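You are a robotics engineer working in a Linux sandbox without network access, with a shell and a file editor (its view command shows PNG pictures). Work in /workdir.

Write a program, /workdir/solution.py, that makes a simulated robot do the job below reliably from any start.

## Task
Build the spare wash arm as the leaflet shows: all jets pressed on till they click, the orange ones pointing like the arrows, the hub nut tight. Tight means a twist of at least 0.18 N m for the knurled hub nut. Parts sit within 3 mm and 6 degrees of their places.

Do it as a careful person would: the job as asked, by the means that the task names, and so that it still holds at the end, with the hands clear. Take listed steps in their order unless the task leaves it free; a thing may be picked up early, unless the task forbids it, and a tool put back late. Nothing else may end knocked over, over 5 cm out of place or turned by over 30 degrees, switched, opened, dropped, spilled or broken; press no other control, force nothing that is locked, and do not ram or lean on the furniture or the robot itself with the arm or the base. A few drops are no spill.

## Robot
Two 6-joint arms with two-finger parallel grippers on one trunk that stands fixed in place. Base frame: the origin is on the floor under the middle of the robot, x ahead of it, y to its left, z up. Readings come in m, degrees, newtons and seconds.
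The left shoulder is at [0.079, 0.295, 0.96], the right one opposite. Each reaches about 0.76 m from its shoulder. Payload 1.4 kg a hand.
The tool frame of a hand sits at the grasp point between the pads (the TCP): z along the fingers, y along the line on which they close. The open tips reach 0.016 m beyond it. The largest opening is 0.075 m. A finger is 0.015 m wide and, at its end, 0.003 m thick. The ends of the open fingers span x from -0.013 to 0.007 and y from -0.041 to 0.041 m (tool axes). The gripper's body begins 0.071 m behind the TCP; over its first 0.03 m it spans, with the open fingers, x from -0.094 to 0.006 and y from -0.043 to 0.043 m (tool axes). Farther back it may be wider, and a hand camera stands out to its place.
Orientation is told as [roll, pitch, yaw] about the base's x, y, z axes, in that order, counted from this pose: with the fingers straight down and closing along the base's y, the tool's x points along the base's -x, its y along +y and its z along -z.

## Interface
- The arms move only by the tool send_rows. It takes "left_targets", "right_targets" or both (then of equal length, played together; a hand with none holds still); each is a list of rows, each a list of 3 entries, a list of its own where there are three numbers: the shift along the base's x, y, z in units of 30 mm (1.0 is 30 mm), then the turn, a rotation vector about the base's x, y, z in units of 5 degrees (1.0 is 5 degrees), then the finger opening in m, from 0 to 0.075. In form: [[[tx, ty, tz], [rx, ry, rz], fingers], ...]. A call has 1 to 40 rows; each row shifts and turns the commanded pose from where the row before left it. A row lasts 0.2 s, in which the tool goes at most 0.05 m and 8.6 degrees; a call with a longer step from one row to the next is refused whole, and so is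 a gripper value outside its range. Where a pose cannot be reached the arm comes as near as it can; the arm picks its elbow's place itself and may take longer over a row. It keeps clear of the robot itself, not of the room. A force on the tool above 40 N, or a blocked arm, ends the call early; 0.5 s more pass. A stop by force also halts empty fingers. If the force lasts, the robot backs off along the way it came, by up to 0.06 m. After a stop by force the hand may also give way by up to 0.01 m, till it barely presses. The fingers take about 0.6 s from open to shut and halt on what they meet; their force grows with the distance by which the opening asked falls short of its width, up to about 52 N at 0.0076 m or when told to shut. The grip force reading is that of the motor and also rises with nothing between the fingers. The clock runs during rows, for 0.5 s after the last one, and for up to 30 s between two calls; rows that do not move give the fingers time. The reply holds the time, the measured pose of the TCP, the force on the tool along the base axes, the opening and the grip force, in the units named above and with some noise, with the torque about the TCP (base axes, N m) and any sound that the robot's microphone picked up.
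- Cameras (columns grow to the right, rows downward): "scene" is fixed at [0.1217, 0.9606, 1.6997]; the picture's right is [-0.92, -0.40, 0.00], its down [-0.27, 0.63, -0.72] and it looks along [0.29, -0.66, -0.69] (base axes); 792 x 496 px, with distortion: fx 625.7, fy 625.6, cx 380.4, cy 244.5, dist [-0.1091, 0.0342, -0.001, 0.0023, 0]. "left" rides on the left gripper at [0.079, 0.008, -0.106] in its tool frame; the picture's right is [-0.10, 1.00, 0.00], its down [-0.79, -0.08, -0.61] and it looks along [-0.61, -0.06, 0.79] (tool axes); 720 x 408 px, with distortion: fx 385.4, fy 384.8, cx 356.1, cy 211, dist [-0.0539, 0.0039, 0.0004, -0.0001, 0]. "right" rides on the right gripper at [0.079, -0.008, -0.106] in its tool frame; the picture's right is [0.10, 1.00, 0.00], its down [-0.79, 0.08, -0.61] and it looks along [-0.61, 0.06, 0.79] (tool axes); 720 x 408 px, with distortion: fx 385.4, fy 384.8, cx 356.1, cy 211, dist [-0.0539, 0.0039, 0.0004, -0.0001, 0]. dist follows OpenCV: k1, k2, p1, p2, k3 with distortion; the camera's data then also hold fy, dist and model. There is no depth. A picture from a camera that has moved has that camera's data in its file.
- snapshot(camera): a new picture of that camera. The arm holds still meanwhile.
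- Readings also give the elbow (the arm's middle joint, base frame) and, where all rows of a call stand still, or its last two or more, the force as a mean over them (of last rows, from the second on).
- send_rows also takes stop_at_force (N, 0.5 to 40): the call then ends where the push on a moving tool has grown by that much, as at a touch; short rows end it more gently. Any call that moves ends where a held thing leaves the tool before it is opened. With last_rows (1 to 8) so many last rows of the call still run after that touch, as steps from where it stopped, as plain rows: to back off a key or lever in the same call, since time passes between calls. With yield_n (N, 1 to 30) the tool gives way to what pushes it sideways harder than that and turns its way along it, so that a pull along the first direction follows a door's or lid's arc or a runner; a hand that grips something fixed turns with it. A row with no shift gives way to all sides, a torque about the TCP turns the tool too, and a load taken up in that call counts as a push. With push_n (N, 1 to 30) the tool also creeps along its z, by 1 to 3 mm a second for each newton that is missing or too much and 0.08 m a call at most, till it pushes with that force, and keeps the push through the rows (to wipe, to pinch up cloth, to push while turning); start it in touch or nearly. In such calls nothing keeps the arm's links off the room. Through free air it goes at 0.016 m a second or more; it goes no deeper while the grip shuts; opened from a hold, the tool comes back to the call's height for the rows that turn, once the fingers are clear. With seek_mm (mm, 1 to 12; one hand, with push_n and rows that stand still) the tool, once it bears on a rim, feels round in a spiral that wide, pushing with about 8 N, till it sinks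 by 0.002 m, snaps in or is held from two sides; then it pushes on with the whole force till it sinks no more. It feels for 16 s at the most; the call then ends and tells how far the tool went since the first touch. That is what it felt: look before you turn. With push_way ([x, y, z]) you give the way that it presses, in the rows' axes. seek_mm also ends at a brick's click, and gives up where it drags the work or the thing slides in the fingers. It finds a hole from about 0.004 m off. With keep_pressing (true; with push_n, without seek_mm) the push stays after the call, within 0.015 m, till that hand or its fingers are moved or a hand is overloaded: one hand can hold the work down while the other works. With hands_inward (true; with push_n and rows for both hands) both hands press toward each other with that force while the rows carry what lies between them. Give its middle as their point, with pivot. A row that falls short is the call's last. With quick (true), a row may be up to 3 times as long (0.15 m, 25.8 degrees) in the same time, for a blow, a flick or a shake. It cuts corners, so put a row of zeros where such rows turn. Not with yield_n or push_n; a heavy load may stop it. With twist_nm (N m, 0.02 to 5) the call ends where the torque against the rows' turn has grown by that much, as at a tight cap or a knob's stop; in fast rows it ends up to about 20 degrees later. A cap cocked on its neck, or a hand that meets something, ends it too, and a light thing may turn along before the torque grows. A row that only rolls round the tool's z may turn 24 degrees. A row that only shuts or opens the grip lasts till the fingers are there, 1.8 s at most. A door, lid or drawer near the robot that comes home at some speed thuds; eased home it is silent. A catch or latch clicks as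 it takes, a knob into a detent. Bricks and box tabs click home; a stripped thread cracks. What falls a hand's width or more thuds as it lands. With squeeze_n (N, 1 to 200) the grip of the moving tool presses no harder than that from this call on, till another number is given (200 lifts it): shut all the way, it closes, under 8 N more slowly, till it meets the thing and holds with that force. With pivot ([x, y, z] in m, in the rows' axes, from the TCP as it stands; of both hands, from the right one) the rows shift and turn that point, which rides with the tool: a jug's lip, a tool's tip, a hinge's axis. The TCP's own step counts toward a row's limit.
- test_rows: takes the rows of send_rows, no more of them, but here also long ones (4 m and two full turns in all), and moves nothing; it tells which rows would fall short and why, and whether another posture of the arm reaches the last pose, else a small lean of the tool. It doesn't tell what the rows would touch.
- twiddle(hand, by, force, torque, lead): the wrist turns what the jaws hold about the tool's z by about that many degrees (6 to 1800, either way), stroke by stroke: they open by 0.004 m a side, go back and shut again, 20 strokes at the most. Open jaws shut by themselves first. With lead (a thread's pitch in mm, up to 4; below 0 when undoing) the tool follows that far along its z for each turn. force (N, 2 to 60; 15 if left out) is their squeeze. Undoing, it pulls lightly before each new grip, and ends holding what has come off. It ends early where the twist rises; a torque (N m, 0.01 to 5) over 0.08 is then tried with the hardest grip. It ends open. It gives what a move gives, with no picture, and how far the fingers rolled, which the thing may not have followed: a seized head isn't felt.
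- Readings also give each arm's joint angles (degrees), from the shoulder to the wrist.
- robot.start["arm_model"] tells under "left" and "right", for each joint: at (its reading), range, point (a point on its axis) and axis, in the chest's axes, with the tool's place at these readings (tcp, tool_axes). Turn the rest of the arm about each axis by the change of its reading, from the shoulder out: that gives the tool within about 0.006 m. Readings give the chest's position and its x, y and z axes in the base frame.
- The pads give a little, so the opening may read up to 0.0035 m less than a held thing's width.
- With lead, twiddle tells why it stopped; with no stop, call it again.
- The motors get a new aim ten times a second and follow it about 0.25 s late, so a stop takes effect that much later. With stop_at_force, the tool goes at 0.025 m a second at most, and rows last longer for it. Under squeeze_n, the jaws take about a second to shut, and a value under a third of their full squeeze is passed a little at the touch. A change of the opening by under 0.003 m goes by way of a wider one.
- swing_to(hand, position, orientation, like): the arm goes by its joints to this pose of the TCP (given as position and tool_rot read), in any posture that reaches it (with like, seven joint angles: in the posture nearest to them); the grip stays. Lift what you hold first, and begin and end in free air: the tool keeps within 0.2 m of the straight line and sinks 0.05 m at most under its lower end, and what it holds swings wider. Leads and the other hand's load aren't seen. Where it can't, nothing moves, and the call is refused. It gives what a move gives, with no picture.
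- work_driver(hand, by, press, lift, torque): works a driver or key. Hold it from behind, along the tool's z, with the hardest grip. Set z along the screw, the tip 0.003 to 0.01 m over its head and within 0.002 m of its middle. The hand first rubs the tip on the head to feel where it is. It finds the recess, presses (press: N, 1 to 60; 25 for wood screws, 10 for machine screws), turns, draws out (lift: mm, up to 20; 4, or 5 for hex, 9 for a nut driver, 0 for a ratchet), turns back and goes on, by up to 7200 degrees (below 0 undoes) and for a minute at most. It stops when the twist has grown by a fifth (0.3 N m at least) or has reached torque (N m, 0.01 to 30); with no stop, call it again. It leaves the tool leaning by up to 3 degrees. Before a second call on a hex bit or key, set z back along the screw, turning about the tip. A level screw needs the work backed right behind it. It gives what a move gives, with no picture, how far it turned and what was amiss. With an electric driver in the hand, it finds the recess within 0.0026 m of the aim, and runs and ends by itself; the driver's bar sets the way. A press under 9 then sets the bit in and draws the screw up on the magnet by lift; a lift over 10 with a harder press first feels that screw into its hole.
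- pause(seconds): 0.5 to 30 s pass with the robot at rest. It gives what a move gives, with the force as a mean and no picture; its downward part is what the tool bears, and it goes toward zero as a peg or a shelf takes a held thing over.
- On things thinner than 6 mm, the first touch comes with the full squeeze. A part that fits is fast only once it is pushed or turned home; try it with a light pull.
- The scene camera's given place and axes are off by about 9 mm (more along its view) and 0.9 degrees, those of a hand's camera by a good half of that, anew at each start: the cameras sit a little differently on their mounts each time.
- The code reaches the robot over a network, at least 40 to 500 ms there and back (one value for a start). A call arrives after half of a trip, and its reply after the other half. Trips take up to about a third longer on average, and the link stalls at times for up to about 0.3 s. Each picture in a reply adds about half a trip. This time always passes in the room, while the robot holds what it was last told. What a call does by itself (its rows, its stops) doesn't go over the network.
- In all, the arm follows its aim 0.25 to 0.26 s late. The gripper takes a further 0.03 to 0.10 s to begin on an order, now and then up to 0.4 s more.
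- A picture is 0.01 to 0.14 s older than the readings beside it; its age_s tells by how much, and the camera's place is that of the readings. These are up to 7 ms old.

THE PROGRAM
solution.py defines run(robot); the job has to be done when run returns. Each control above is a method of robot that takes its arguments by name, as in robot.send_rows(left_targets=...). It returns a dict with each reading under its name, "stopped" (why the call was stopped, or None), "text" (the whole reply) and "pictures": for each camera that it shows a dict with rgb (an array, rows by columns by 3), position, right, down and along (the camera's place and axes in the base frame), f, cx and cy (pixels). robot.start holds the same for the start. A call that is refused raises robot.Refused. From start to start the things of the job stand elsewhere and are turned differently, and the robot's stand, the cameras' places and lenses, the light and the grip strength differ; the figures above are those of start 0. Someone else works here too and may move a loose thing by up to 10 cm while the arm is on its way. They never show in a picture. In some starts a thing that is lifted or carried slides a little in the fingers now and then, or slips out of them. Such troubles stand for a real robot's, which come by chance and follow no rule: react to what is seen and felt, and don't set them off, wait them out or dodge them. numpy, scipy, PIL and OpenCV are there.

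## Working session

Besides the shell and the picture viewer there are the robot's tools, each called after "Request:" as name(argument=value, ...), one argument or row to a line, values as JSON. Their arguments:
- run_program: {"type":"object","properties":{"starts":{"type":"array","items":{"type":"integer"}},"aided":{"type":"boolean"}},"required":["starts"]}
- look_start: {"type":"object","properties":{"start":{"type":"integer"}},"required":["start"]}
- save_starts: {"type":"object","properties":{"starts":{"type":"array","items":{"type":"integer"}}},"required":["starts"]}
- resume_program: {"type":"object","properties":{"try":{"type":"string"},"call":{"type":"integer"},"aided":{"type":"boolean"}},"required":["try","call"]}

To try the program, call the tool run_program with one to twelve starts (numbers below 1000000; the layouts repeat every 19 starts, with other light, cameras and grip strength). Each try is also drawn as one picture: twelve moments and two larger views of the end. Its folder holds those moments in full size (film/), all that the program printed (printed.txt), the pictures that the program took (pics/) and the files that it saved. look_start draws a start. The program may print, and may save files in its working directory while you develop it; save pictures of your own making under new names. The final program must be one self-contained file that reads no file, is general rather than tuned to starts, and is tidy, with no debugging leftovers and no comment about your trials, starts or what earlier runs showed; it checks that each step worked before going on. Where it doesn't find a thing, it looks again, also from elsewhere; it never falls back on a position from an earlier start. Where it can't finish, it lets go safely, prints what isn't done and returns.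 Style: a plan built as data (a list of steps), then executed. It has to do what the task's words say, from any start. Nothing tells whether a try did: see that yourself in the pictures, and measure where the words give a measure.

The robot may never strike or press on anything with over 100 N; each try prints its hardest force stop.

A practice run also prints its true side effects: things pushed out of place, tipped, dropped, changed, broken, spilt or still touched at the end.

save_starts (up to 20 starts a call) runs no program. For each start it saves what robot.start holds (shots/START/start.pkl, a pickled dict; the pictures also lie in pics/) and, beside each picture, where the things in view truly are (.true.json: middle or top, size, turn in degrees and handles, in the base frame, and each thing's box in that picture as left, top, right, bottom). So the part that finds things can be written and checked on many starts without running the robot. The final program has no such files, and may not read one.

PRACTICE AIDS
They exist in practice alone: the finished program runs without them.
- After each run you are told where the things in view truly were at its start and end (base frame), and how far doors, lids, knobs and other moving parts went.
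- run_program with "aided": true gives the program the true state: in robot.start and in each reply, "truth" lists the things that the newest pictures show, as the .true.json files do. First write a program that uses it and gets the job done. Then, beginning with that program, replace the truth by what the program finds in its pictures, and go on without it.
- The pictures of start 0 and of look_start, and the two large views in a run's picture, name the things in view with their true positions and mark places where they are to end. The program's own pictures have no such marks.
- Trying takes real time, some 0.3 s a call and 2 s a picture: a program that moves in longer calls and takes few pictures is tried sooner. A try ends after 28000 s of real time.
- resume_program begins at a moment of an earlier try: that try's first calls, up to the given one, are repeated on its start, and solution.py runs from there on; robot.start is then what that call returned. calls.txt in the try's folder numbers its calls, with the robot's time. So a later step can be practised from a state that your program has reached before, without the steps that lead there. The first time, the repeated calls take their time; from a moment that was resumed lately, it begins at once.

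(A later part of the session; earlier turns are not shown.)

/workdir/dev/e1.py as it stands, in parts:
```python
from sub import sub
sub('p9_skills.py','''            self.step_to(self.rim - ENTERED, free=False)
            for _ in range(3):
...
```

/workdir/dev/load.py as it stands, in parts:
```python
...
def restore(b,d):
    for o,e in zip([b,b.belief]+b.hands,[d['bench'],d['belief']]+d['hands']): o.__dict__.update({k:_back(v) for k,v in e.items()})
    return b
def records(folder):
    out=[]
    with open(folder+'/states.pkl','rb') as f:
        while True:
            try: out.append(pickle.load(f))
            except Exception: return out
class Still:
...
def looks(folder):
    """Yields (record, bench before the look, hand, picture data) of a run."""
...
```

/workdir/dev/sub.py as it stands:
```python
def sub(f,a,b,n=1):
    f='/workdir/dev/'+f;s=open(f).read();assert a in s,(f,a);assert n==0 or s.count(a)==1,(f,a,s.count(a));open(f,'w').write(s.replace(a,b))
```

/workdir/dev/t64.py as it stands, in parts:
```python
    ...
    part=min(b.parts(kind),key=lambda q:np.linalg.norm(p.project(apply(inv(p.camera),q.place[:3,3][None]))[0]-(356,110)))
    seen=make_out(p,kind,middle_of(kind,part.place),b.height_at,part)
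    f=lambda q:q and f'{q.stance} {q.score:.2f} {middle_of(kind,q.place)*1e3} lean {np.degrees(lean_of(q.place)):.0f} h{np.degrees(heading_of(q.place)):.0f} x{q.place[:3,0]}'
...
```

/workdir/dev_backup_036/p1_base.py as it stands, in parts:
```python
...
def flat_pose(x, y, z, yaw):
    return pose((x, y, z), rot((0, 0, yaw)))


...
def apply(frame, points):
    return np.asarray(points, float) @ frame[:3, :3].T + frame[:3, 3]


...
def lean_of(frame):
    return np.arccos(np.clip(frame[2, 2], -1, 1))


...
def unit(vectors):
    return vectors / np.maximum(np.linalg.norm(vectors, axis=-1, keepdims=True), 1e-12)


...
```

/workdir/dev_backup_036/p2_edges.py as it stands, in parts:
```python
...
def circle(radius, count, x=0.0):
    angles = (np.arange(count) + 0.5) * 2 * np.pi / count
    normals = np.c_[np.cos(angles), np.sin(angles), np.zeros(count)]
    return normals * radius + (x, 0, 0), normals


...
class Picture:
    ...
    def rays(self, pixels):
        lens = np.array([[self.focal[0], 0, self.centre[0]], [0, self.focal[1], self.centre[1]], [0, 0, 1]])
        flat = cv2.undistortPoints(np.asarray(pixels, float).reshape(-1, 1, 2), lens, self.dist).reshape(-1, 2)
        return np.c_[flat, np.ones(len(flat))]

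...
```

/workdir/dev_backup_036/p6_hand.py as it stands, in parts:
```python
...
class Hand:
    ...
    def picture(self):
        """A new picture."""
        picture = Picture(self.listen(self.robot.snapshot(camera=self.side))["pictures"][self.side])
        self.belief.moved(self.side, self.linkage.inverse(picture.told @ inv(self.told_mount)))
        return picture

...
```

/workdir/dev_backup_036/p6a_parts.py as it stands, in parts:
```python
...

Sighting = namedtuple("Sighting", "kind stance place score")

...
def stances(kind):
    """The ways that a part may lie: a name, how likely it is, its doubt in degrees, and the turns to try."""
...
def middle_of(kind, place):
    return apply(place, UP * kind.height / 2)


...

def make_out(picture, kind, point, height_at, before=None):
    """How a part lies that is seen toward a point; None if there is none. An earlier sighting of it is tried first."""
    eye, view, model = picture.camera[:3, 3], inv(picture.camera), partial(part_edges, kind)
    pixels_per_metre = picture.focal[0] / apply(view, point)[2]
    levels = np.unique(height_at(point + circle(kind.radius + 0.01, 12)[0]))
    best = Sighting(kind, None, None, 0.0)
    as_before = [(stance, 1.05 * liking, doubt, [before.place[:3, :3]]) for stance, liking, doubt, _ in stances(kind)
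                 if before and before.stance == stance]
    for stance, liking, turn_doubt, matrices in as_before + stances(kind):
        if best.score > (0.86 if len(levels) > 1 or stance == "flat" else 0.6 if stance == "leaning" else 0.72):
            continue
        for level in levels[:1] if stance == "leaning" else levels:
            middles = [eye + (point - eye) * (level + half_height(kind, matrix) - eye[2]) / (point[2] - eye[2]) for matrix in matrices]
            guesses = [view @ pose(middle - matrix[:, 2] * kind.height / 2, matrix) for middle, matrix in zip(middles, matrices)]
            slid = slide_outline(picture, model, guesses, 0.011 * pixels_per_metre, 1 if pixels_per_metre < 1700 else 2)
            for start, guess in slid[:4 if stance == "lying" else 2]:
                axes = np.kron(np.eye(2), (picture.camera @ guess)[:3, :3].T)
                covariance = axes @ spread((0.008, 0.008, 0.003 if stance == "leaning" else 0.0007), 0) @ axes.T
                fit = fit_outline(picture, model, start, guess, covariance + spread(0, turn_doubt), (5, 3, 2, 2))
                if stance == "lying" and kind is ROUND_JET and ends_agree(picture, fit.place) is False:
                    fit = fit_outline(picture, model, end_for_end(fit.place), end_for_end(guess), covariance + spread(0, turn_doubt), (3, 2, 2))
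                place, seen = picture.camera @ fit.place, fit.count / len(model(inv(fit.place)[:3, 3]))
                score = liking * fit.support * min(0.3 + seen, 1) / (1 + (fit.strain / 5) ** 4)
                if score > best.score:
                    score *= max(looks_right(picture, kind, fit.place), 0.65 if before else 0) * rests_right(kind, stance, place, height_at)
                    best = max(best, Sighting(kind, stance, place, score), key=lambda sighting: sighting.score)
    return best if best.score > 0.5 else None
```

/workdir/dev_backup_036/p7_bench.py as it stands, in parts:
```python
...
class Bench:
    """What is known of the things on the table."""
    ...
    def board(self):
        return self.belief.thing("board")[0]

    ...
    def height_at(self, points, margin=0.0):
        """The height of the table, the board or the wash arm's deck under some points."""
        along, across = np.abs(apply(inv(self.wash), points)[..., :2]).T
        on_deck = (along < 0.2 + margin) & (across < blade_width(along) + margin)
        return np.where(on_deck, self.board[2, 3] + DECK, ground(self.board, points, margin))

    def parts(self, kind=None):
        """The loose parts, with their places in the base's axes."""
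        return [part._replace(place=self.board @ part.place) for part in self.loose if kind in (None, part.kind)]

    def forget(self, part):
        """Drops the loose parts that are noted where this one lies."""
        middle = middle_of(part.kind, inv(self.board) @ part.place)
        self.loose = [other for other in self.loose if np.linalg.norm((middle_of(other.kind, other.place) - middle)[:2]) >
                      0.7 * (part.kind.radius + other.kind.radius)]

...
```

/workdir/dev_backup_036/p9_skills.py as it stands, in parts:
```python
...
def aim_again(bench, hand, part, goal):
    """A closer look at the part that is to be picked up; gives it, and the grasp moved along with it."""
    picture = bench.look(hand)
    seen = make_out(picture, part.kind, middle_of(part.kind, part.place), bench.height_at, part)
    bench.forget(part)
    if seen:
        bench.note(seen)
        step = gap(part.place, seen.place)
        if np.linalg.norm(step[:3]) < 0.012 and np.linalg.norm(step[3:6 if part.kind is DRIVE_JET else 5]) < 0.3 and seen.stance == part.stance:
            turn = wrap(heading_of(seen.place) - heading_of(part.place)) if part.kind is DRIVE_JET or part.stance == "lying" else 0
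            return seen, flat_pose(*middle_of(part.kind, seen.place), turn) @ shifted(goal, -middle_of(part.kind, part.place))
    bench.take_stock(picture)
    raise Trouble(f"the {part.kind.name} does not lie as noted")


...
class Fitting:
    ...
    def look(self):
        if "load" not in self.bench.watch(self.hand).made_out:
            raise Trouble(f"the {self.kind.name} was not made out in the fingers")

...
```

View /tmp/a.png

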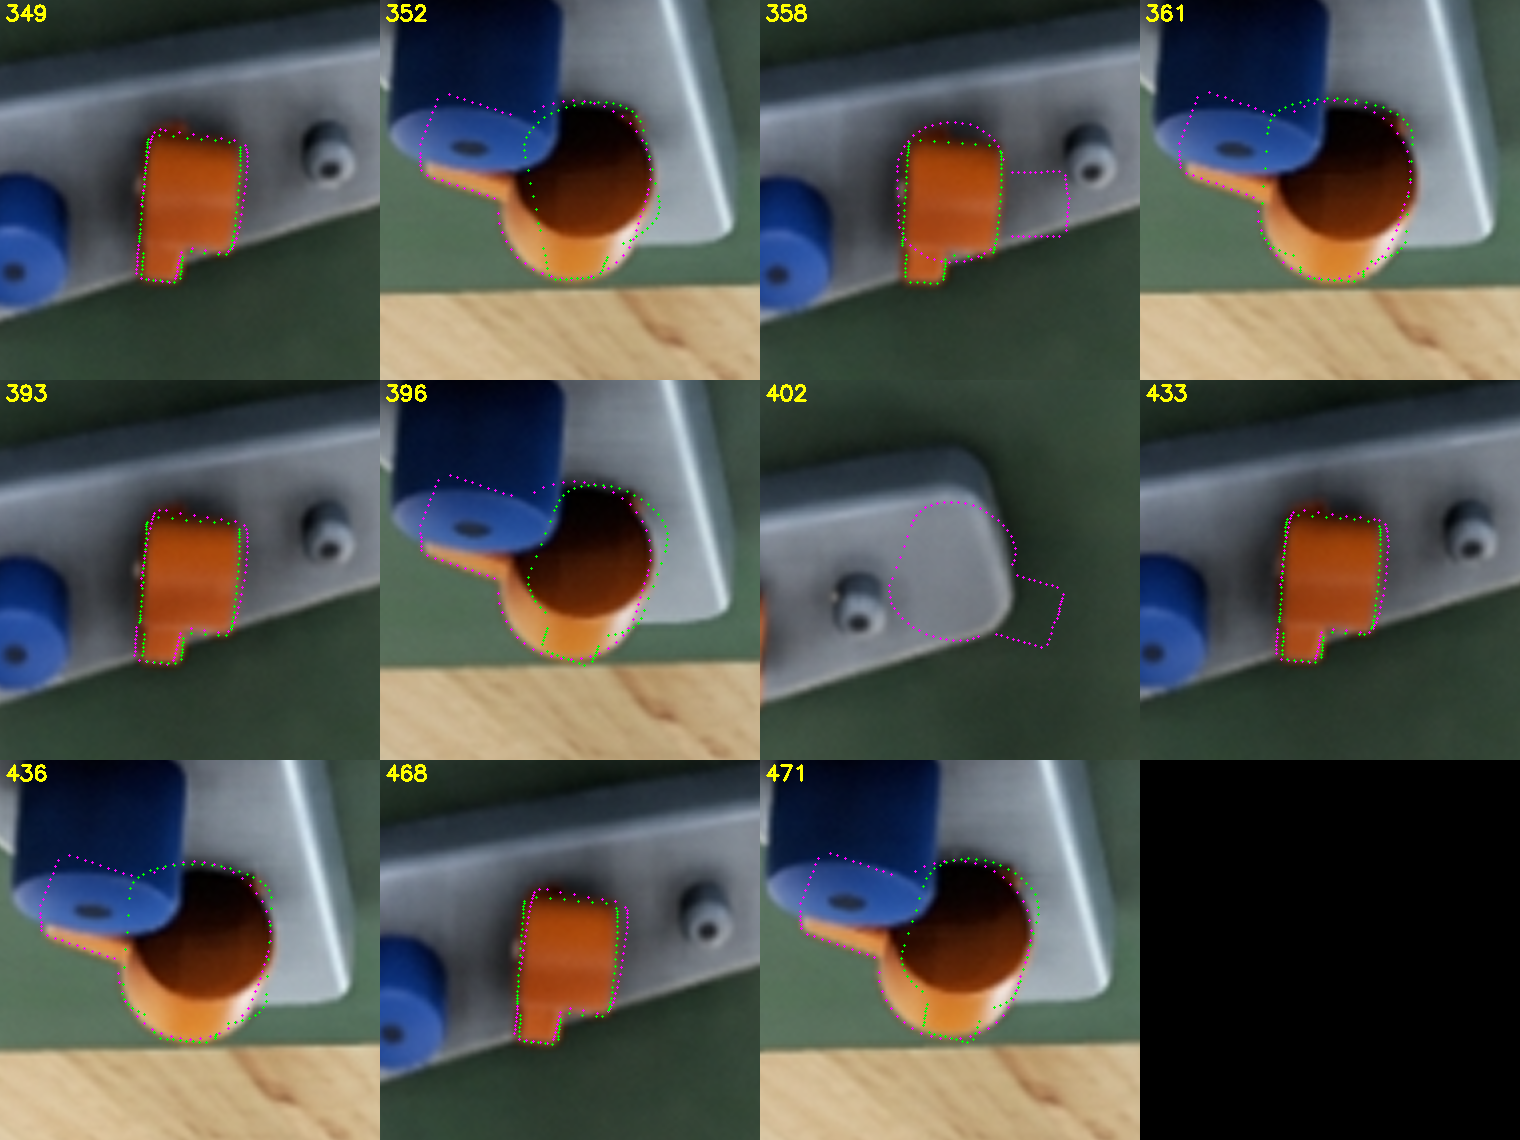

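```bash
cd /workdir; python dev/t64.py 037_start304 drive 143 146 150 153 156; cp /tmp/a.png /tmp/b.png; sed -n 150,270p dev/p2_edges.py
```

```text
143 ['relay', 'look_closely'] 
    leaning 0.76 [349.73  50.47 749.41] lean 35 h167 x[0.76 0.47 0.44] 
    flat 0.73 [348.98  51.02 747.72] lean 0 h31 x[0.86 0.51 0.  ] 
    {'centre': [0.344, 0.06, 0.754], 'yaw': 115.0, 'tilt': 29, 'size': [0.019, 0.03, 0.016]} [-4.58  4.2   0.51 22.87 25.97  4.38]
145 ['pick', 'aim_again'] 
    flat 0.73 [349.27  50.99 748.28] lean 0 h31 x[0.86 0.51 0.  ] 
    leaning 0.69 [350.    54.27 750.89] lean 34 h-159 x[0.71 0.44 0.55] 
    {'centre': [0.344, 0.06, 0.754], 'yaw': 115.0, 'tilt': 29, 'size': [0.019, 0.03, 0.016]} [  6.71   1.71   3.98  -5.38 -33.54  -0.88]
150 ['relay', 'look_closely'] 
    leaning 0.75 [351.37  54.54 749.7 ] lean 34 h-164 x[0.71 0.44 0.55] 
    leaning 0.71 [349.54  52.7  750.76] lean 30 h179 x[0.77 0.46 0.44] 
    {'centre': [0.344, 0.06, 0.754], 'yaw': 115.0, 'tilt': 29, 'size': [0.019, 0.03, 0.016]} [-2.55 -1.86  2.26 -6.56  7.39  0.67]
153 ['pick', 'aim_again'] 
    leaning 0.71 [349.7   53.15 750.71] lean 30 h179 x[0.77 0.46 0.44] 
    leaning 0.86 [352.32  54.46 751.33] lean 30 h-179 x[0.77 0.46 0.44] 
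    {'centre': [0.344, 0.06, 0.754], 'yaw': 115.0, 'tilt': 29, 'size': [0.019, 0.03, 0.016]} [ 2.93  0.08 -0.75  0.77 -0.15 -0.25]
155 ['pick', 'aim_again'] 
    leaning 0.87 [352.52  54.6  750.24] lean 30 h-178 x[0.77 0.46 0.45] 
    leaning 0.81 [350.33  55.17 750.55] lean 30 h178 x[0.78 0.46 0.43] 
    {'centre': [0.344, 0.06, 0.754], 'yaw': 115.0, 'tilt': 29, 'size': [0.019, 0.03, 0.016]} [-1.46  1.15  1.37 -1.25  1.3   0.01]
        normals *= np.sign(np.sum(normals * (self.project(seen[:, :3] + 1e-4 * seen[:, 3:6]) - pixels), axis=1))[:, None]
        keep = (seen[:, 2] > 0.03) & (everything | self.shows(pixels))
        return rows[keep], pixels[keep], normals[keep]

    def steps(self, rows, pixels, normals, reach):
        """How steeply each sample's tone falls along its normal, every half pixel."""
        offsets = np.arange(-2 * reach - 2, 2 * reach + 3) / 2
        line = pixels[:, None] + offsets[None, :, None] * normals[:, None]
        beside = normals[:, None, ::-1] * (1, -1)
        colours = sum(self.colours(line + k * beside) for k in (-1, 0, 1)) / 3
        tones = rows[:, 9].astype(int)
        tone = np.einsum("nkc,nc->nk", channels(colours), TONE_MIX[tones])
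        contrast = np.linalg.norm(colours[:, :-2] - colours[:, 2:], axis=-1)
        return offsets[1:-1], tone[:, :-2] - tone[:, 2:] + ANY_CONTRAST[tones, None] * contrast

    def find_edges(self, rows, pixels, normals, reach):
        """For each sample the offset of the likeliest edge near it, and that edge's steepness."""
        offsets, steep = self.steps(rows, pixels, normals, reach)
        middle = steep[:, 1:-1]
        peaks = (middle >= steep[:, :-2]) & (middle > steep[:, 2:]) & (middle > 2)
        liking = np.where(peaks, np.sqrt(np.abs(middle)) * np.exp(-0.7 * (offsets[1:-1] / reach) ** 2), 0)
        best, each = liking.argmax(axis=1) + 1, np.arange(len(rows))
        a, b, c = (steep[each, best + k] for k in (-1, 0, 1))
        fine = np.clip(0.25 * (a - c) / np.minimum(a - 2 * b + c, -1e-6), -0.25, 0.25)
        return offsets[best] + fine, np.where(peaks.any(axis=1), b, 0)

    def pixel_slopes(self, rows, normals, place):
        """How far each sample moves along its normal for a small step of the model."""
        seen = apply(place, rows[:, :3])
        base = self.project(seen)
        slope = np.stack([np.sum((self.project(seen + 1e-5 * axis) - base) * normals, axis=1) / 1e-5
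                          for axis in place[:3, :3].T], axis=1)
        return np.c_[slope, np.cross(rows[:, :3], slope)]


# A model's place in the camera's axes; how firmly the picture tells it and which way the picture still tugs at it;
# the share of its outline that was found, how much outline was in view, and how far it is from where it was expected.
Fit = namedtuple("Fit", "place information tug support count strain", defaults=(None, None, 0.0, 0, 0.0))


def fit_outline(picture, model, place, expected, covariance, reaches=(6, 4, 3, 2, 2)):
    """Draws a model onto the picture's edges, held to the expected place by its covariance."""
    stiffness = np.linalg.inv(covariance)
    for reach in reaches:
        rows, pixels, normals = picture.outline(model, place)
        if len(rows) < 8:
            return Fit(place)
        offsets, steep = picture.find_edges(rows, pixels, normals, reach)
        slopes = picture.pixel_slopes(rows, normals, place)
        trust = rows[:, 10] * np.clip(steep / 12, 0, 1)
        pull, step = gap(expected, place), np.zeros(6)
        for scale in (0.8, 0.5, 0.35, 0.3):
            weights = trust / (1 + ((offsets - slopes @ step) / (scale * reach)) ** 2) ** 2
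            information = slopes.T @ (slopes * weights[:, None])
            step = np.linalg.solve(information + stiffness, slopes.T @ (weights * offsets) - stiffness @ pull)
        place = place @ nudge(step)
    misses, pull = offsets - slopes @ step, gap(expected, place)
    support = np.average(np.clip(steep / 6, 0, 1) * np.exp(-misses ** 2 / 1.5), weights=rows[:, 10])
    return Fit(place, information, slopes.T @ (weights * misses), support, len(rows), np.sqrt(pull @ stiffness @ pull))


def slide_outline(picture, model, places, reach, shrink=2):
    """Slides each place's outline over the picture; gives the best match of each, best first."""
    outlines = [picture.outline(model, place, everything=True) for place in places]
    every = np.vstack([pixels for _, pixels, _ in outlines] + [np.empty((0, 2))])
    low = np.clip(every.min(axis=0, initial=4000) - reach - 4, 0, picture.size).astype(int)
    size = (np.clip(every.max(axis=0, initial=-4000) + reach + 4, 0, picture.size).astype(int) - low) // shrink
    if size.min() < 4:
        return []
    window = np.s_[low[1]:low[1] + shrink * size[1], low[0]:low[0] + shrink * size[0]]
    small = channels(cv2.resize(picture.smooth[window], tuple(size), interpolation=cv2.INTER_AREA))
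    clear = picture.clear[window][::shrink, ::shrink]
    span, found = int(np.ceil(reach / shrink)), []

    @lru_cache(maxsize=None)
    def gradient(tone):
        across, down = (-cv2.Sobel(small @ TONE_MIX[tone], cv2.CV_32F, *order) / 8 for order in ((1, 0), (0, 1)))
        length = np.hypot(across, down) + 1e-6
        return across / length, down / length, clear * length ** 2 / (length ** 2 + 30)

    @lru_cache(maxsize=None)
    def response(tone, sector):
        across, down, strength = gradient(tone)
        agree = np.clip(across * np.cos(sector * np.pi / 8) + down * np.sin(sector * np.pi / 8), 0, 1) ** 6 * strength
        return np.pad(cv2.GaussianBlur(agree.astype(np.float32), (0, 0), 0.8), 2 * span + 1)

    for place, (rows, pixels, normals) in zip(places, outlines):
        cells = np.rint((pixels - low + 0.5) / shrink - 0.5).astype(int) + span + 1
        keep = np.flatnonzero(np.all((cells >= 0) & (cells <= size + 2 * span), axis=1))
        if len(keep) < 8:
            continue
        stride = len(keep) // 260 + 1
        sectors = np.rint(np.arctan2(normals[:, 1], normals[:, 0]) * 8 / np.pi).astype(int) % 16
        total = np.zeros((2 * span + 1,) * 2, np.float32)
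        for i in keep[::stride]:
            column, row = cells[i]
            total += rows[i, 10] * response(int(rows[i, 9]), int(sectors[i]))[row:row + 2 * span + 1, column:column + 2 * span + 1]
        _, score, _, best = cv2.minMaxLoc(total)
        middle = np.median(np.clip(pixels[keep], 0, picture.size), axis=0)
        was, now = unit(picture.rays([middle, middle + (np.array(best) - span) * shrink]))
        found.append((score * stride / rows[:, 10].sum() ** 0.5, pose(matrix=rot(np.cross(was, now))) @ place, place))
    return [item[1:] for item in sorted(found, key=lambda item: -item[0])]


def seek_outline(picture, model, expected, covariance):
    """The best fit of a model that may lie well off its expected place."""
    rows, pixels, normals = picture.outline(model, expected, everything=True)
    if len(rows) < 8:
        return Fit(expected)
    slopes = picture.pixel_slopes(rows, normals, expected)
    doubt = np.sqrt(np.percentile(np.sum(slopes @ covariance * slopes, axis=1), 70))
    starts = [expected]
    if doubt > 2.5:
        steps = DICE.multivariate_normal(np.zeros(6), covariance, int(min(3 * doubt - 7, 150)))
        guesses = [expected] + [expected @ nudge(step) for step in steps]
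        slid = slide_outline(picture, model, guesses, min(3 * doubt, 90), 2 if doubt < 15 else 3)
        starts += [place for place, _ in slid[:1 + int(min(doubt / 6, 4))]]
    fits = [fit_outline(picture, model, start, expected, covariance) for start in starts]
    if doubt > 4 and max(fit.support for fit in fits) < 0.9:
        fits += [fit_outline(picture, model, fit.place, expected, covariance, (14, 10, 7, 5, 3, 2, 2)) for fit in fits]
    return max(fits, key=lambda fit: fit.support ** 2 * fit.count / (1 + (fit.strain / 4) ** 4))
```

View /tmp/b.png

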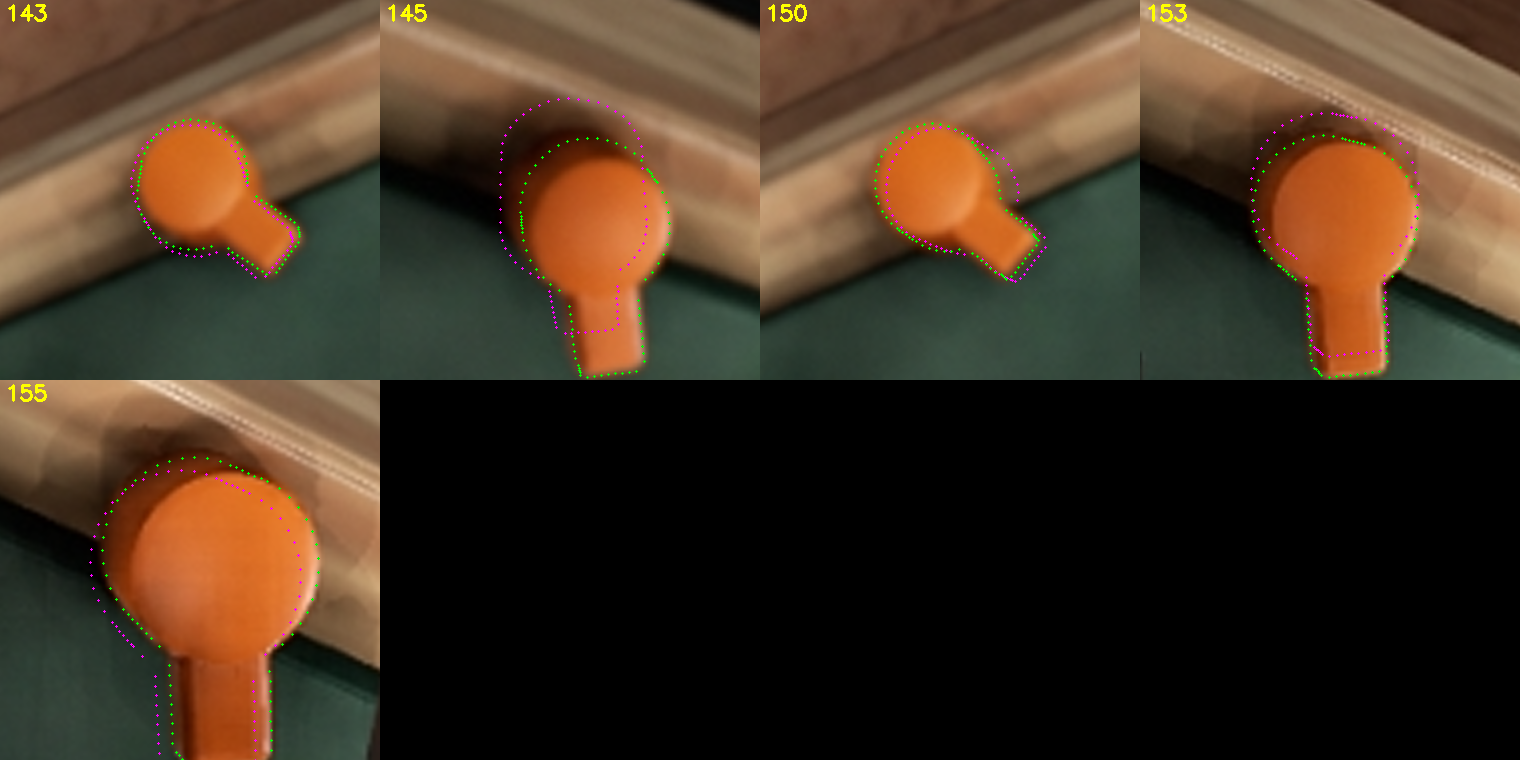

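View /workdir/runs/035_start233/o0098_trouble.jpg

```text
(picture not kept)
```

```bash
cd /workdir; grep -v "^      \|look_at" runs/035_start233/log.txt | head -40 | cut -c1-200; python - <<'E'
exec(open('/workdir/dev/load.py').read())
R=records('/workdir/runs/035_start233')
for r in R[1:]:
    if r['what']=='look' and 24<r['n']<102:
        print(r['n'],r['caller'][-2:],[(t['name'][:5],t['centre'],t['tilt']) for t in r['truth'] if t['centre'][1]>0.18 and ('slip' in t['name'] or 'round' in t['name'])])
r=[r for r in R if r['what']=='look'][-1];b=restore(Bench(Still(R[0]['start'])),r['state'])
for p in b.parts(): print(p.kind.name,p.stance,round(p.score,2),p.place[:3,3],np.degrees(lean_of(p.place)))
E
sed -n 105,149p dev/p2_edges.py
```

```text
look round with the left hand [0 calls 0s cpu 1]
bearing collar flat 0.88 [524.5  111.95 753.98] h-0
slip ring flat 0.79 [542.9  223.57 754.38] h-0
round jet flat 0.87 [ 417.72 -210.06  754.01] h-0
round jet flat 0.93 [491.01 206.74 754.09] h-0
round jet flat 0.98 [422.57 121.77 754.14] h-0
drive jet flat 0.97 [411.27  20.34 754.29] h-56
hub nut flat 0.73 [410.31 -67.63 753.92] h-0
round jet flat 0.91 [414.44 304.15 754.07] h-0
drive jet flat 0.92 [ 532.72 -126.59  754.4 ] h-68
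look round with the right hand [13 calls 26s cpu 12]
bearing collar flat 0.88 [521.99 106.22 753.34] h-1
slip ring flat 0.79 [541.64 217.62 753.75] h-1
round jet flat 0.87 [ 411.64 -214.58  753.38] h-1
round jet flat 0.98 [420.18 117.17 753.51] h-1
drive jet flat 0.97 [407.75  15.87 753.66] h-56
round jet flat 0.91 [414.07 299.63 753.44] h-1
drive jet flat 0.92 [ 527.56 -132.39  753.77] h-68
round jet flat 0.96 [489.59 201.09 753.45] h-1
hub seal flat 0.80 [ 619.58 -210.18  753.33] h-1
hub nut flat 0.69 [406.35 -70.   753.55] h0
bring the pegs within reach [26 calls 49s cpu 18]
  pick 26 left bearing collar flat 0.88 [521.99 106.22 753.34] h-1 cost 2.1 y-21 t10 -> y-30 t10 [453.02  66.54 753.6 ]
    width 0.051
    ends 44 slip ring flat 0.79 [541.6  217.47 750.32] h-1 -> slip ring flat 0.89 [542.02 217.68 750.62] h-1
  pick 44 left slip ring flat 0.89 [542.02 217.68 750.62] h-1 cost 1.1 y-11 t10 -> y-10 t10 [469.64 266.25 750.41]
    width 0.0387
  slide 60 [610.42  44.97 750.5 ] -> [540.7  115.34 753.6 ]
    now [ 0.3  -1.69 -3.86  0.    0.    0.32]
press on round jet 1 [71 calls 132s cpu 29]
  pick 71 left round jet flat 0.91 [414.78 299.59 749.58] h-1 cost 0.4 y-1 t5 -> y30 t5 False
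    width 0.0172
    lined 85 [ -0.14  -0.39  12.37   0.6    1.34 124.01] inhand [ 0.86 -0.05  0.54 -0.04  0.08  0.  ]
    pressed True [-0.09  0.15 -2.39] y33 t5 123.8 F 10.0
    inspect 96 round jet [-0.35  0.42 -1.51 -0.14 -0.01  0.  ] 16.0 ['[-118.0 1.0 24] y17 T0']
press on round jet 2 [96 calls 169s cpu 32]
  pick 96 left round jet flat 0.96 [491.06 200.27 750.18] h-1 cost 0.5 y-11 t10 -> y-11 t10 False
  TROUBLE 98 the round jet does not lie as noted
    inspect 101 round jet None 16.0 ['[-118.0 1.0 24] y17 T0']
    inspect 101 round jet None 19.2 ['[-118.0 1.0 24] y17 T0']
26 ['survey', 'look_at'] [('slip ', [0.545, 0.222, 0.752], 0), ('round', [0.416, 0.302, 0.756], 0), ('round', [0.493, 0.205, 0.756], 0)]
29 ['pick', 'aim_again'] [('slip ', [0.545, 0.222, 0.752], 0), ('round', [0.416, 0.302, 0.756], 0), ('round', [0.493, 0.205, 0.756], 0)]
31 ['pick', 'aim_again'] [('slip ', [0.545, 0.222, 0.752], 0), ('round', [0.416, 0.302, 0.756], 0), ('round', [0.493, 0.205, 0.756], 0)]
37 ['carry_over', 'set_down'] [('slip ', [0.545, 0.222, 0.752], 0), ('round', [0.416, 0.302, 0.756], 0), ('round', [0.493, 0.205, 0.756], 0)]
42 ['carry_over', 'set_down'] [('slip ', [0.545, 0.222, 0.752], 0), ('round', [0.416, 0.302, 0.756], 0), ('round', [0.493, 0.205, 0.756], 0)]
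44 ['relay', 'look_closely'] [('slip ', [0.545, 0.222, 0.752], 0), ('round', [0.416, 0.302, 0.756], 0), ('round', [0.493, 0.205, 0.756], 0)]
46 ['pick', 'aim_again'] [('slip ', [0.545, 0.222, 0.752], 0), ('round', [0.416, 0.302, 0.756], 0), ('round', [0.493, 0.205, 0.756], 0)]
48 ['pick', 'aim_again'] [('slip ', [0.545, 0.222, 0.752], 0), ('round', [0.416, 0.302, 0.756], 0), ('round', [0.491, 0.263, 0.756], 0)]
54 ['carry_over', 'set_down'] [('slip ', [0.473, 0.269, 0.778], 0), ('round', [0.416, 0.302, 0.756], 0), ('round', [0.491, 0.263, 0.756], 0)]
60 ['carry_over', 'set_down'] [('slip ', [0.472, 0.269, 0.761], 30), ('round', [0.416, 0.302, 0.756], 0), ('round', [0.492, 0.263, 0.756], 0)]
62 ['take_hold', 'watch'] [('slip ', [0.472, 0.269, 0.761], 30), ('round', [0.416, 0.302, 0.756], 0), ('round', [0.492, 0.263, 0.756], 0)]
64 ['take_hold', 'watch'] [('slip ', [0.472, 0.269, 0.761], 30), ('round', [0.416, 0.302, 0.756], 0), ('round', [0.492, 0.263, 0.756], 0)]
71 ['slide_wash', 'watch'] [('slip ', [0.472, 0.269, 0.761], 30), ('round', [0.416, 0.302, 0.756], 0), ('round', [0.492, 0.263, 0.756], 0)]
73 ['pick', 'aim_again'] [('slip ', [0.472, 0.269, 0.761], 30), ('round', [0.416, 0.302, 0.756], 0), ('round', [0.492, 0.263, 0.756], 0)]
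75 ['pick', 'aim_again'] [('slip ', [0.472, 0.269, 0.761], 30), ('round', [0.416, 0.302, 0.756], 0), ('round', [0.492, 0.263, 0.756], 0)]
80 ['look', 'watch'] [('slip ', [0.472, 0.269, 0.761], 30), ('round', [0.544, 0.239, 0.815], 1), ('round', [0.492, 0.263, 0.756], 0)]
82 ['look', 'watch'] [('slip ', [0.472, 0.269, 0.761], 30), ('round', [0.54, 0.237, 0.791], 0), ('round', [0.492, 0.263, 0.756], 0)]
85 ['look', 'watch'] [('slip ', [0.472, 0.269, 0.761], 30), ('round', [0.542, 0.237, 0.786], 1), ('round', [0.492, 0.263, 0.756], 0)]
96 ['put_on', 'watch'] [('slip ', [0.472, 0.269, 0.761], 30), ('round', [0.543, 0.237, 0.772], 0), ('round', [0.492, 0.263, 0.756], 0)]
98 ['pick', 'aim_again'] [('slip ', [0.472, 0.269, 0.761], 30), ('round', [0.543, 0.237, 0.772], 0), ('round', [0.492, 0.263, 0.756], 0)]
101 ['part_on', 'watch'] [('slip ', [0.472, 0.269, 0.761], 30), ('round', [0.543, 0.237, 0.772], 0), ('round', [0.492, 0.263, 0.756], 0)]
drive jet flat 0.97 [0.41 0.02 0.75] 0.009326704173744838
hub seal flat 0.8 [ 0.62 -0.21  0.75] 0.025527948863855083
slip ring leaning 0.64 [0.47 0.27 0.76] 30.384660788884105
bearing collar flat 0.81 [0.45 0.07 0.75] 0.034056998770979584
hub nut flat 0.72 [ 0.41 -0.07  0.75] 0.03505323480422429
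drive jet flat 0.99 [ 0.53 -0.13  0.75] 0.0033007133197722658
        self.centre = np.array([data["cx"], data["cy"]], float)
        self.dist = np.array(data.get("dist", np.zeros(5)), float)
        axes = np.array([data["right"], data["down"], data["along"]], float).T
        self.told = pose(data["position"], rot(rot_vector(axes)))
        self.camera = self.told
        self.clear = np.ones(self.rgb.shape[:2], np.uint8)
        self.smooth = cv2.GaussianBlur(self.rgb, (0, 0), 0.6)

    def project(self, points):
        x, y = (points[:, :2] / np.maximum(points[:, 2:], 1e-3)).T
        k1, k2, p1, p2 = self.dist[:4]
        r2 = np.minimum(x * x + y * y, 2.0)
        gain = 1 + k1 * r2 + k2 * r2 * r2
        bent = np.c_[x * gain + 2 * p1 * x * y + p2 * (r2 + 2 * x * x), y * gain + p1 * (r2 + 2 * y * y) + 2 * p2 * x * y]
        return np.clip(bent * self.focal + self.centre, -4000, 4000)

    def rays(self, pixels):
        lens = np.array([[self.focal[0], 0, self.centre[0]], [0, self.focal[1], self.centre[1]], [0, 0, 1]])
        flat = cv2.undistortPoints(np.asarray(pixels, float).reshape(-1, 1, 2), lens, self.dist).reshape(-1, 2)
        return np.c_[flat, np.ones(len(flat))]

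    def shows(self, pixels, border=3):
        inside = np.all((pixels >= border) & (pixels <= self.size - 1 - border), axis=1)
        column, row = np.clip(np.rint(pixels), 0, self.size - 1).astype(int).T
        return inside & (self.clear[row, column] > 0)

    def cover(self, points, margin=3):
        """Leaves out what lies behind the hull of these points."""
        hull = cv2.convexHull(np.rint(self.project(points)).astype(np.int32))
        cv2.fillConvexPoly(self.clear, hull, 0)
        cv2.polylines(self.clear, [hull], True, 0, 2 * margin + 1)

    def colours(self, pixels):
        pixels = np.asarray(pixels, np.float32)
        flat = pixels.reshape(len(pixels), -1, 2)
        found = cv2.remap(self.smooth, flat[..., 0], flat[..., 1], cv2.INTER_LINEAR, borderMode=cv2.BORDER_REPLICATE)
        return found.reshape(pixels.shape[:-1] + (3,))

    def outline(self, model, place, everything=False):
        """A model's samples at a place (in the camera's axes), with their pixels and outward normals."""
        rows = model(inv(place)[:3, 3])
        seen = moved_edges(rows, place)
        pixels = self.project(seen[:, :3])
        along = self.project(seen[:, :3] + 1e-4 * seen[:, 6:9]) - pixels
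        normals = unit(along[:, ::-1] * (1, -1))
```

```bash
cd /workdir; cat dev/p6_hand.py
```

```text
# ---------------------------------------------------------------- moving a hand and looking with it

class Trouble(Exception):
    """A step did not work this time."""


def between(start, end, shares):
    """Poses along the straight way from one pose to another."""
    turn = rot_vector(start[:3, :3].T @ end[:3, :3])
    return [pose(start[:3, 3] + share * (end[:3, 3] - start[:3, 3]), start[:3, :3] @ rot(share * turn)) for share in shares]


def row_count(start, end, stride, degrees=6.0):
    step = gap(start, end)
    return int(max(np.linalg.norm(step[:3]) / stride, np.degrees(np.linalg.norm(step[3:])) / degrees)) + 1


# A held part: its kind, its place in the tool's axes as last seen, and that place as it was grasped.
Load = namedtuple("Load", "kind place grasped")


class Hand:
    """One arm. Its joints stay behind their command by their friction, so each is led by that much."""

    SLACK = np.radians([0.2, 0.92, 0.3, 0.2, 0.26, 0.3])
    LAST_ROLL = np.radians([0, 0, 0, 0, 0, 2])  # the arm ignores a very small last step of its command, so moves end on this one
    SCATTER = np.radians([0.12, 0.18, 0.24, 0.2, 0.13, 0.15])
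    LEAST_STEP = np.radians(0.25)
    STIFFNESS = np.array([80.0, 80, 80, 7, 7, 7])  # N m for each radian that a joint is held back
    HELD_FAST, HELD_LOOSELY = spread((0.0008, 0.0005, 0.0006), (0.6, 0.6, 0.6)), spread((0.003, 0.0006, 0.003), (2, 9, 2))

    def __init__(self, robot, side, belief):
        self.robot, self.side, self.belief, self.linkage = robot, side, belief, belief.linkages[side]
        self.sign = 1 if side == "left" else -1
        self.aim, self.opening, self.snaps = self.linkage.tool, WIDEST, 0
        self.told_mount = inv(self.linkage.tool) @ Picture(robot.start["pictures"][side]).told
        self.mount, self.load, self.parked = self.told_mount, None, False
        self.tried = []  # the grasps that have failed since the last one that held
        self.take(robot.start)

    @property
    def joints(self):
        return self.belief.joints[self.side]

    @property
    def tool(self):
        return self.belief.tool(self.side)[0]

    @property
    def push(self):
        """The force with which the hand presses down."""
        return self.reply[self.side + "_ft_force"][2]

    @property
    def twist(self):
        """The torque with which the hand turns clockwise, as seen from above."""
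        return self.reply[self.side + "_wrist_torque"][2]

    def joints_for(self, tools):
        return self.belief.true_joints(self.side, tools) - self.belief.offsets(self.side)

    def listen(self, reply):
        heard = " ".join(line for line in reply["text"].splitlines() if line.startswith("heard"))
        self.snaps += "snap" in heard or "click" in heard
        return reply

    def take(self, reply):
        self.reply, self.width = self.listen(reply), reply[self.side + "_grip_width"]
        self.belief.moved(self.side, self.linkage.inverse(read_pose(reply, self.side)))
        return reply

    def send(self, aims, **options):
        """Plays commanded poses as rows; tells whether they ran to their end."""
        rows, before, whole = [], self.aim, True
        for aim in aims:
            count = row_count(before, aim, 0.048, 8.3)
            shift, turn = aim[:3, 3] - before[:3, 3], np.degrees(rot_vector(aim[:3, :3] @ before[:3, :3].T))
            rows += [[(shift / 0.03 / count).tolist(), (turn / 5 / count).tolist(), float(self.opening)]] * count
            before = aim
        while rows and whole:
            reply = self.take(self.robot.send_rows(**{self.side + "_targets": rows[:40]}, **options))
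            rows, whole = rows[40:], not reply["stopped"] and "short by" not in reply["text"]
        self.aim, self.parked = before if whole else read_pose(self.reply, self.side), False
        if self.load and self.width < self.load.kind.radius:
            name, self.load = self.load.kind.name, None
            raise Trouble(f"the {name} slipped out of the fingers")
        return whole

    def lead(self, path, free=True):
        """Takes the joints through these readings; in free air, corrects the remembered command by where they come to rest."""
        aims, at, start = [], self.joints, self.joints
        for joints in path:
            way = np.sign(joints - at) * (np.abs(joints - at) > np.radians(0.04))
            if not aims:
                aims.append(at + self.SLACK * way)
            aims.append(joints + self.SLACK * way)
            at = np.where(way == 0, at, joints)
        last_roll = self.LAST_ROLL * (way[5] or 1)
        if not self.send([self.linkage.forward(aim)[0] for aim in aims + [aims[-1] - last_roll, aims[-1]]]):
            raise Trouble("the arm was stopped on its way")
        if free:
            crept = (at == start) & (np.abs(self.joints - start) > np.radians(0.15))
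            way = np.where(crept, np.sign(self.joints - start), way)
            miss = (aims[-1] - self.SLACK * way - self.joints) * np.abs(way)
            share = np.clip(np.abs(miss).max() / np.radians(2), 0.3, 1)
            self.aim = self.linkage.forward(aims[-1] - share * miss)[0]

    def follow(self, tools, free=True):
        self.lead(self.belief.readings_for(self.side, tools), free)

    def line(self, goal, stride=0.012, free=True):
        start = self.tool
        count = row_count(start, goal, stride, 5.0) + 1
        self.follow(between(start, goal, np.arange(1, count + 1) / count), free)

    def trim(self, goal, point, weights, free=True):
        """Moves a point of the tool toward its goal with only those joints that gain more than they scatter."""
        tool = self.tool
        scale = np.diag(weights) @ np.kron(np.eye(2), tool[:3, :3]) @ carry_spread(pose(point))
        error, slopes = scale @ gap(tool, goal), scale @ self.linkage.forward(self.joints)[1]
        options = []
        for choice in range(1, 64):
            moving = np.flatnonzero([choice >> j & 1 for j in range(6)])
            some = slopes[:, moving]
            step = np.linalg.solve(some.T @ some + 2e-4 * np.eye(len(moving)), some.T @ error)
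            step = np.sign(step) * np.maximum(np.abs(step), self.LEAST_STEP)
            options.append((np.sum((error - some @ step) ** 2) + np.sum((some * self.SCATTER[moving]) ** 2), moving, step))
        _, moving, step = min(options, key=lambda option: option[0])
        joints = self.joints.copy()
        joints[moving] += step - np.sign(step) * np.radians(0.08)
        self.lead([joints], free)

    def lean_on(self, depth):
        """Sets the command deeper, straight down; the soft joints make a push of that."""
        down = read_pose(self.reply, self.side)[:3, :3] @ self.tool[2, :3] * -depth
        count = int(abs(depth) / 0.006) + 1
        self.send([shifted(self.aim, down * min(row / count, 1)) for row in range(1, count + 3)])

    def wring(self, start, degrees, newtons, **options):
        """Turns the fingertips clockwise from a true pose, row by row to these angles and with these pushes.

        Each joint's command runs ahead by its share of a push straight down, so that what is held is not tipped.
        Tells whether the turn went all the way.
        """
        degrees, newtons = np.broadcast_arrays(degrees, newtons)
        tips, aims = apply(start, UP * TIP), []
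        tools = [flat_pose(*tips, -angle) @ shifted(start, -tips) for angle in np.radians(degrees)]
        for joints, push in zip(self.belief.readings_for(self.side, tools), newtons):
            tool, twists = self.linkage.forward(joints + self.belief.offsets(self.side))
            aims.append(self.linkage.forward(joints - push * tool[2, :3] @ twists[:3] / self.STIFFNESS)[0])
        return self.send(aims + aims[-1:], **options)

    def relax(self):
        """Takes all force off."""
        self.send(between(self.aim, read_pose(self.reply, self.side), (0.5, 1, 1)))

    def grip(self, opening):
        self.opening = opening
        self.send([self.aim] * 3)

    def picture(self):
        """A new picture."""
        picture = Picture(self.listen(self.robot.snapshot(camera=self.side))["pictures"][self.side])
        self.belief.moved(self.side, self.linkage.inverse(picture.told @ inv(self.told_mount)))
        return picture

    def find_fingers(self):
        """Measures where the camera truly sits on the hand, by the outline of the fingers."""
        expected = inv(self.told_mount)
        carry = carry_spread(expected)
        return seek_outline(self.picture(), lambda eye: finger_edges(self.width), expected, carry @ spread(0.005, 0.35) @ carry.T)

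    def find_load(self, picture):
        """Measures how the held part sits in the fingers; tells whether it was made out."""
        kind, _, grasped = self.load
        carry = carry_spread(pose(-UP * kind.height / 2)) @ np.kron(np.eye(2), grasped[:3, :3].T)
        spin = spread(0, (0, 0, 5 if kind is DRIVE_JET else 0))
        fits = [seek_outline(picture, partial(part_edges, kind), inv(self.mount) @ grasped, carry @ doubt @ carry.T + spin)
                for doubt in (self.HELD_FAST, self.HELD_LOOSELY)]
        fit = fits[1] if fits[1].support > fits[0].support + 0.08 else fits[0]
        if fit.support > 0.4:
            self.load = Load(kind, self.mount @ fit.place, grasped)
        return fit.support > 0.4
```

```bash
cd /workdir/dev; cat sub.py; python - <<'E'
from sub import sub
sub('p6a_parts.py','''def make_out(picture, kind, point, height_at, before=None):
    """How a part lies that is seen toward a point; None if there is none. An earlier sighting of it is tried first."""
    eye, view, model = picture.camera[:3, 3], inv(picture.camera), partial(part_edges, kind)
    pixels_per_metre = picture.focal[0] / apply(view, point)[2]
    levels = np.unique(height_at(point + circle(kind.radius + 0.01, 12)[0]))
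    best = Sighting(kind, None, None, 0.0)
    as_before = [(stance, 1.05 * liking, doubt, [before.place[:3, :3]]) for stance, liking, doubt, _ in stances(kind)
                 if before and before.stance == stance]
    for stance, liking, turn_doubt, matrices in as_before + stances(kind):
''','''def better_sighting(picture, best, ways, point, height_at, colour_floor=0.0):
    """The sighting of a part toward a point, lying in one of these ways, that beats the best one so far; else that one."""
    kind = best.kind
    eye, view, model = picture.camera[:3, 3], inv(picture.camera), partial(part_edges, kind)
    pixels_per_metre = picture.focal[0] / apply(view, point)[2]
    levels = np.unique(height_at(point + circle(kind.radius + 0.01, 12)[0]))
    for stance, liking, turn_doubt, matrices in ways:
''')
sub('p6a_parts.py','0.65 if before else 0)','colour_floor)')
sub('p6a_parts.py','''    return best if best.score > 0.5 else None
''','''    return best


def make_out(picture, kind, point, height_at):
    """How a part lies that is seen toward a point; None if there is none."""
    best = better_sighting(picture, Sighting(kind), stances(kind), point, height_at)
    return best if best.score > 0.5 else None


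def make_out_again(picture, part, height_at):
    """How a noted part lies in a new picture, or None. A poor view does not overrule what a better one has shown."""
    kind, middle = part.kind, middle_of(part.kind, part.place)
    as_noted = [(stance, 1.05 * liking, doubt, [part.place[:3, :3]]) for stance, liking, doubt, _ in stances(kind) if stance == part.stance]
    same = better_sighting(picture, Sighting(kind), as_noted, middle, height_at, 0.65)
    best = better_sighting(picture, same, stances(kind), middle, height_at, 0.65)
    if best.score > (0.5 if best.stance == part.stance or same.score < 0.4 else np.clip(part.score, 0.5, 0.78)):
        return best
    return same._replace(score=max(same.score, part.score - 0.05)) if same.score >= 0.4 else None
''')
sub('p6a_parts.py','"kind stance place score")','"kind stance place score", defaults=(None, None, 0.0))')
sub('p9_skills.py','''    seen = make_out(picture, part.kind, middle_of(part.kind, part.place), bench.height_at, part)
    bench.forget(part)
    if seen:''','''    seen = make_out_again(picture, part, bench.height_at)
    bench.forget(part)
    if seen:''')
sub('p9_skills.py','''    seen = make_out(picture, part.kind, middle_of(part.kind, part.place), bench.height_at, part)
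''','''    seen = make_out_again(picture, part, bench.height_at)
''')
E
sed -i 's/seen=make_out(p,kind,middle_of(kind,part.place),b.height_at,part)/seen=make_out_again(p,part,b.height_at)/' t64.py; grep -n "make_out(" *.py | grep -v "^t" ; python t64.py 037_start235 drive 352 361 396 402 436 471 | grep -v centre;  python t64.py 037_start304 drive 143 146 150 | grep -v centre
cat > t65.py <<'E'
exec(open('/workdir/dev/load.py').read())
# score of an as-noted reading on empty ground
rng=np.random.default_rng(1);out=[]
for run_ in sys.argv[1:]:
  for folder in glob.glob(f'/workdir/runs/{run_}*'):
    for r,get in looks(folder):
        if not any(c in r['caller'] for c in('aim_again','look_closely')): continue
        b,h=get();p=b.look(h)
        for _ in range(8):
            kind=list(STOCK)[rng.integers(6)];ray=p.camera[:3,:3]@p.rays([(rng.uniform(100,620),rng.uniform(40,170))])[0];eye=p.camera[:3,3]
            pt=eye+ray*(b.board[2,3]-eye[2])/ray[2];pt[2]=b.height_at(pt)
            if unit(ray)[2]>-0.5 or any(np.linalg.norm((np.array(t['centre'])-pt)[:2])<kind.radius+0.04 for t in r['truth'] if 'board' not in t['name']): continue
            part=Sighting(kind,'flat',flat_pose(*pt,rng.uniform(0,6)),0.9)
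            s=better_sighting(p,Sighting(kind),[('flat',1.05,stances(kind)[0][2],[part.place[:3,:3]])],middle_of(kind,part.place),b.height_at,0.65)
            out.append((s.score,kind.name,round(pt[2]-b.board[2,3],3)))
print(len(out),[(round(a,2),k,z) for a,k,z in sorted(out)[::-1][:15]])
E
python t65.py 037
```

```text
def sub(f,a,b,n=1):
    f='/workdir/dev/'+f;s=open(f).read();assert a in s,(f,a);assert n==0 or s.count(a)==1,(f,a,s.count(a));open(f,'w').write(s.replace(a,b))
bed.py:34:        s=make_out(p,k,middle_of(k,q.place),b.height_at,q)
exp.py:60:        return make_out(p,kind,near,lv,lambda g:spread(0.0007,0.1))
p6a_parts.py:138:def make_out(picture, kind, point, height_at):
p7_bench.py:161:                    sighting = make_out(picture, kind, spot, self.height_at)
p9_skills.py:162:    seen = make_out(picture, kind, middle, bench.height_at)
349 ['relay', 'look_closely'] 
    lying 0.85 [558.34  59.35 777.58] lean 91 h-114 x[ 0.89 -0.4  -0.19] 
    lying 0.82 [558.8   58.64 777.67] lean 93 h-110 x[ 0.91 -0.32 -0.25] 
352 ['pick', 'aim_again'] 
    lying 0.81 [558.77  58.69 777.62] lean 93 h-110 x[ 0.91 -0.32 -0.25] 
    lying 0.76 [558.11  58.04 778.2 ] lean 91 h-109 x[ 0.91 -0.32 -0.26] 
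358 ['relay', 'look_closely'] 
    flat 0.52 [558.77  58.82 776.17] lean 0 h74 x[0.27 0.96 0.  ] 
    lying 0.79 [559.19  58.51 777.43] lean 92 h-110 x[ 0.91 -0.32 -0.27] 
361 ['pick', 'aim_again'] 
    lying 0.80 [559.21  58.53 777.41] lean 92 h-110 x[ 0.91 -0.31 -0.27] 
    lying 0.75 [558.36  58.5  778.04] lean 90 h-110 x[ 0.91 -0.32 -0.26] 
393 ['relay', 'look_closely'] 
    lying 0.86 [558.09  59.37 777.47] lean 92 h-116 x[ 0.89 -0.42 -0.16] 
    lying 0.81 [558.65  58.61 777.76] lean 93 h-110 x[ 0.91 -0.31 -0.25] 
396 ['pick', 'aim_again'] 
    lying 0.82 [558.71  58.62 777.75] lean 93 h-110 x[ 0.91 -0.31 -0.26] 
    lying 0.77 [558.06  57.67 778.39] lean 89 h-109 x[ 0.91 -0.32 -0.27] 
402 ['relay', 'look_closely'] 
    leaning 0.56 [566.65  98.31 760.73] lean 22 h-66 x[0.4  0.88 0.26] 
    None 
433 ['relay', 'look_closely'] 
    lying 0.83 [558.12  59.36 777.72] lean 91 h-115 x[ 0.89 -0.41 -0.19] 
    lying 0.82 [558.72  58.6  777.53] lean 93 h-110 x[ 0.91 -0.31 -0.25] 
436 ['pick', 'aim_again'] 
    lying 0.82 [558.79  58.61 777.55] lean 93 h-110 x[ 0.91 -0.31 -0.26] 
    lying 0.77 [558.27  58.43 778.18] lean 90 h-109 x[ 0.91 -0.32 -0.26] 
468 ['relay', 'look_closely'] 
    lying 0.87 [558.16  59.75 777.4 ] lean 93 h-115 x[ 0.89 -0.41 -0.17] 
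    lying 0.85 [558.27  58.7  778.39] lean 93 h-110 x[ 0.91 -0.32 -0.26] 
471 ['pick', 'aim_again'] 
    lying 0.85 [558.32  58.69 778.42] lean 93 h-110 x[ 0.91 -0.32 -0.26] 
    lying 0.80 [558.28  58.67 778.24] lean 91 h-110 x[ 0.91 -0.32 -0.27] 
143 ['relay', 'look_closely'] 
    leaning 0.76 [349.73  50.47 749.41] lean 35 h167 x[0.76 0.47 0.44] 
    leaning 0.72 [349.06  52.48 750.57] lean 29 h176 x[0.78 0.47 0.42] 
145 ['pick', 'aim_again'] 
    flat 0.73 [349.27  50.99 748.28] lean 0 h31 x[0.86 0.51 0.  ] 
    flat 0.68 [348.74  51.83 756.48] lean 0 h38 x[0.79 0.61 0.  ] 
150 ['relay', 'look_closely'] 
    leaning 0.75 [351.37  54.54 749.7 ] lean 34 h-164 x[0.71 0.44 0.55] 
    leaning 0.71 [349.54  52.7  750.76] lean 30 h179 x[0.77 0.46 0.44] 
316 [(np.float64(0.22), 'drive jet', np.float64(0.0)), (np.float64(0.2), 'bearing collar', np.float64(-0.008)), (np.float64(0.19), 'bearing collar', np.float64(-0.008)), (np.float64(0.19), 'bearing collar', np.float64(-0.008)), (np.float64(0.19), 'drive jet', np.float64(-0.008)), (np.float64(0.19), 'round jet', np.float64(0.016)), (np.float64(0.18), 'drive jet', np.float64(-0.008)), (np.float64(0.18), 'drive jet', np.float64(0.0)), (np.float64(0.18), 'drive jet', np.float64(-0.008)), (np.float64(0.18), 'drive jet', np.float64(-0.008)), (np.float64(0.17), 'slip ring', np.float64(-0.008)), (np.float64(0.17), 'hub seal', np.float64(-0.008)), (np.float64(0.17), 'slip ring', np.float64(-0.008)), (np.float64(0.17), 'drive jet', np.float64(-0.008)), (np.float64(0.17), 'slip ring', np.float64(0.016))]
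```

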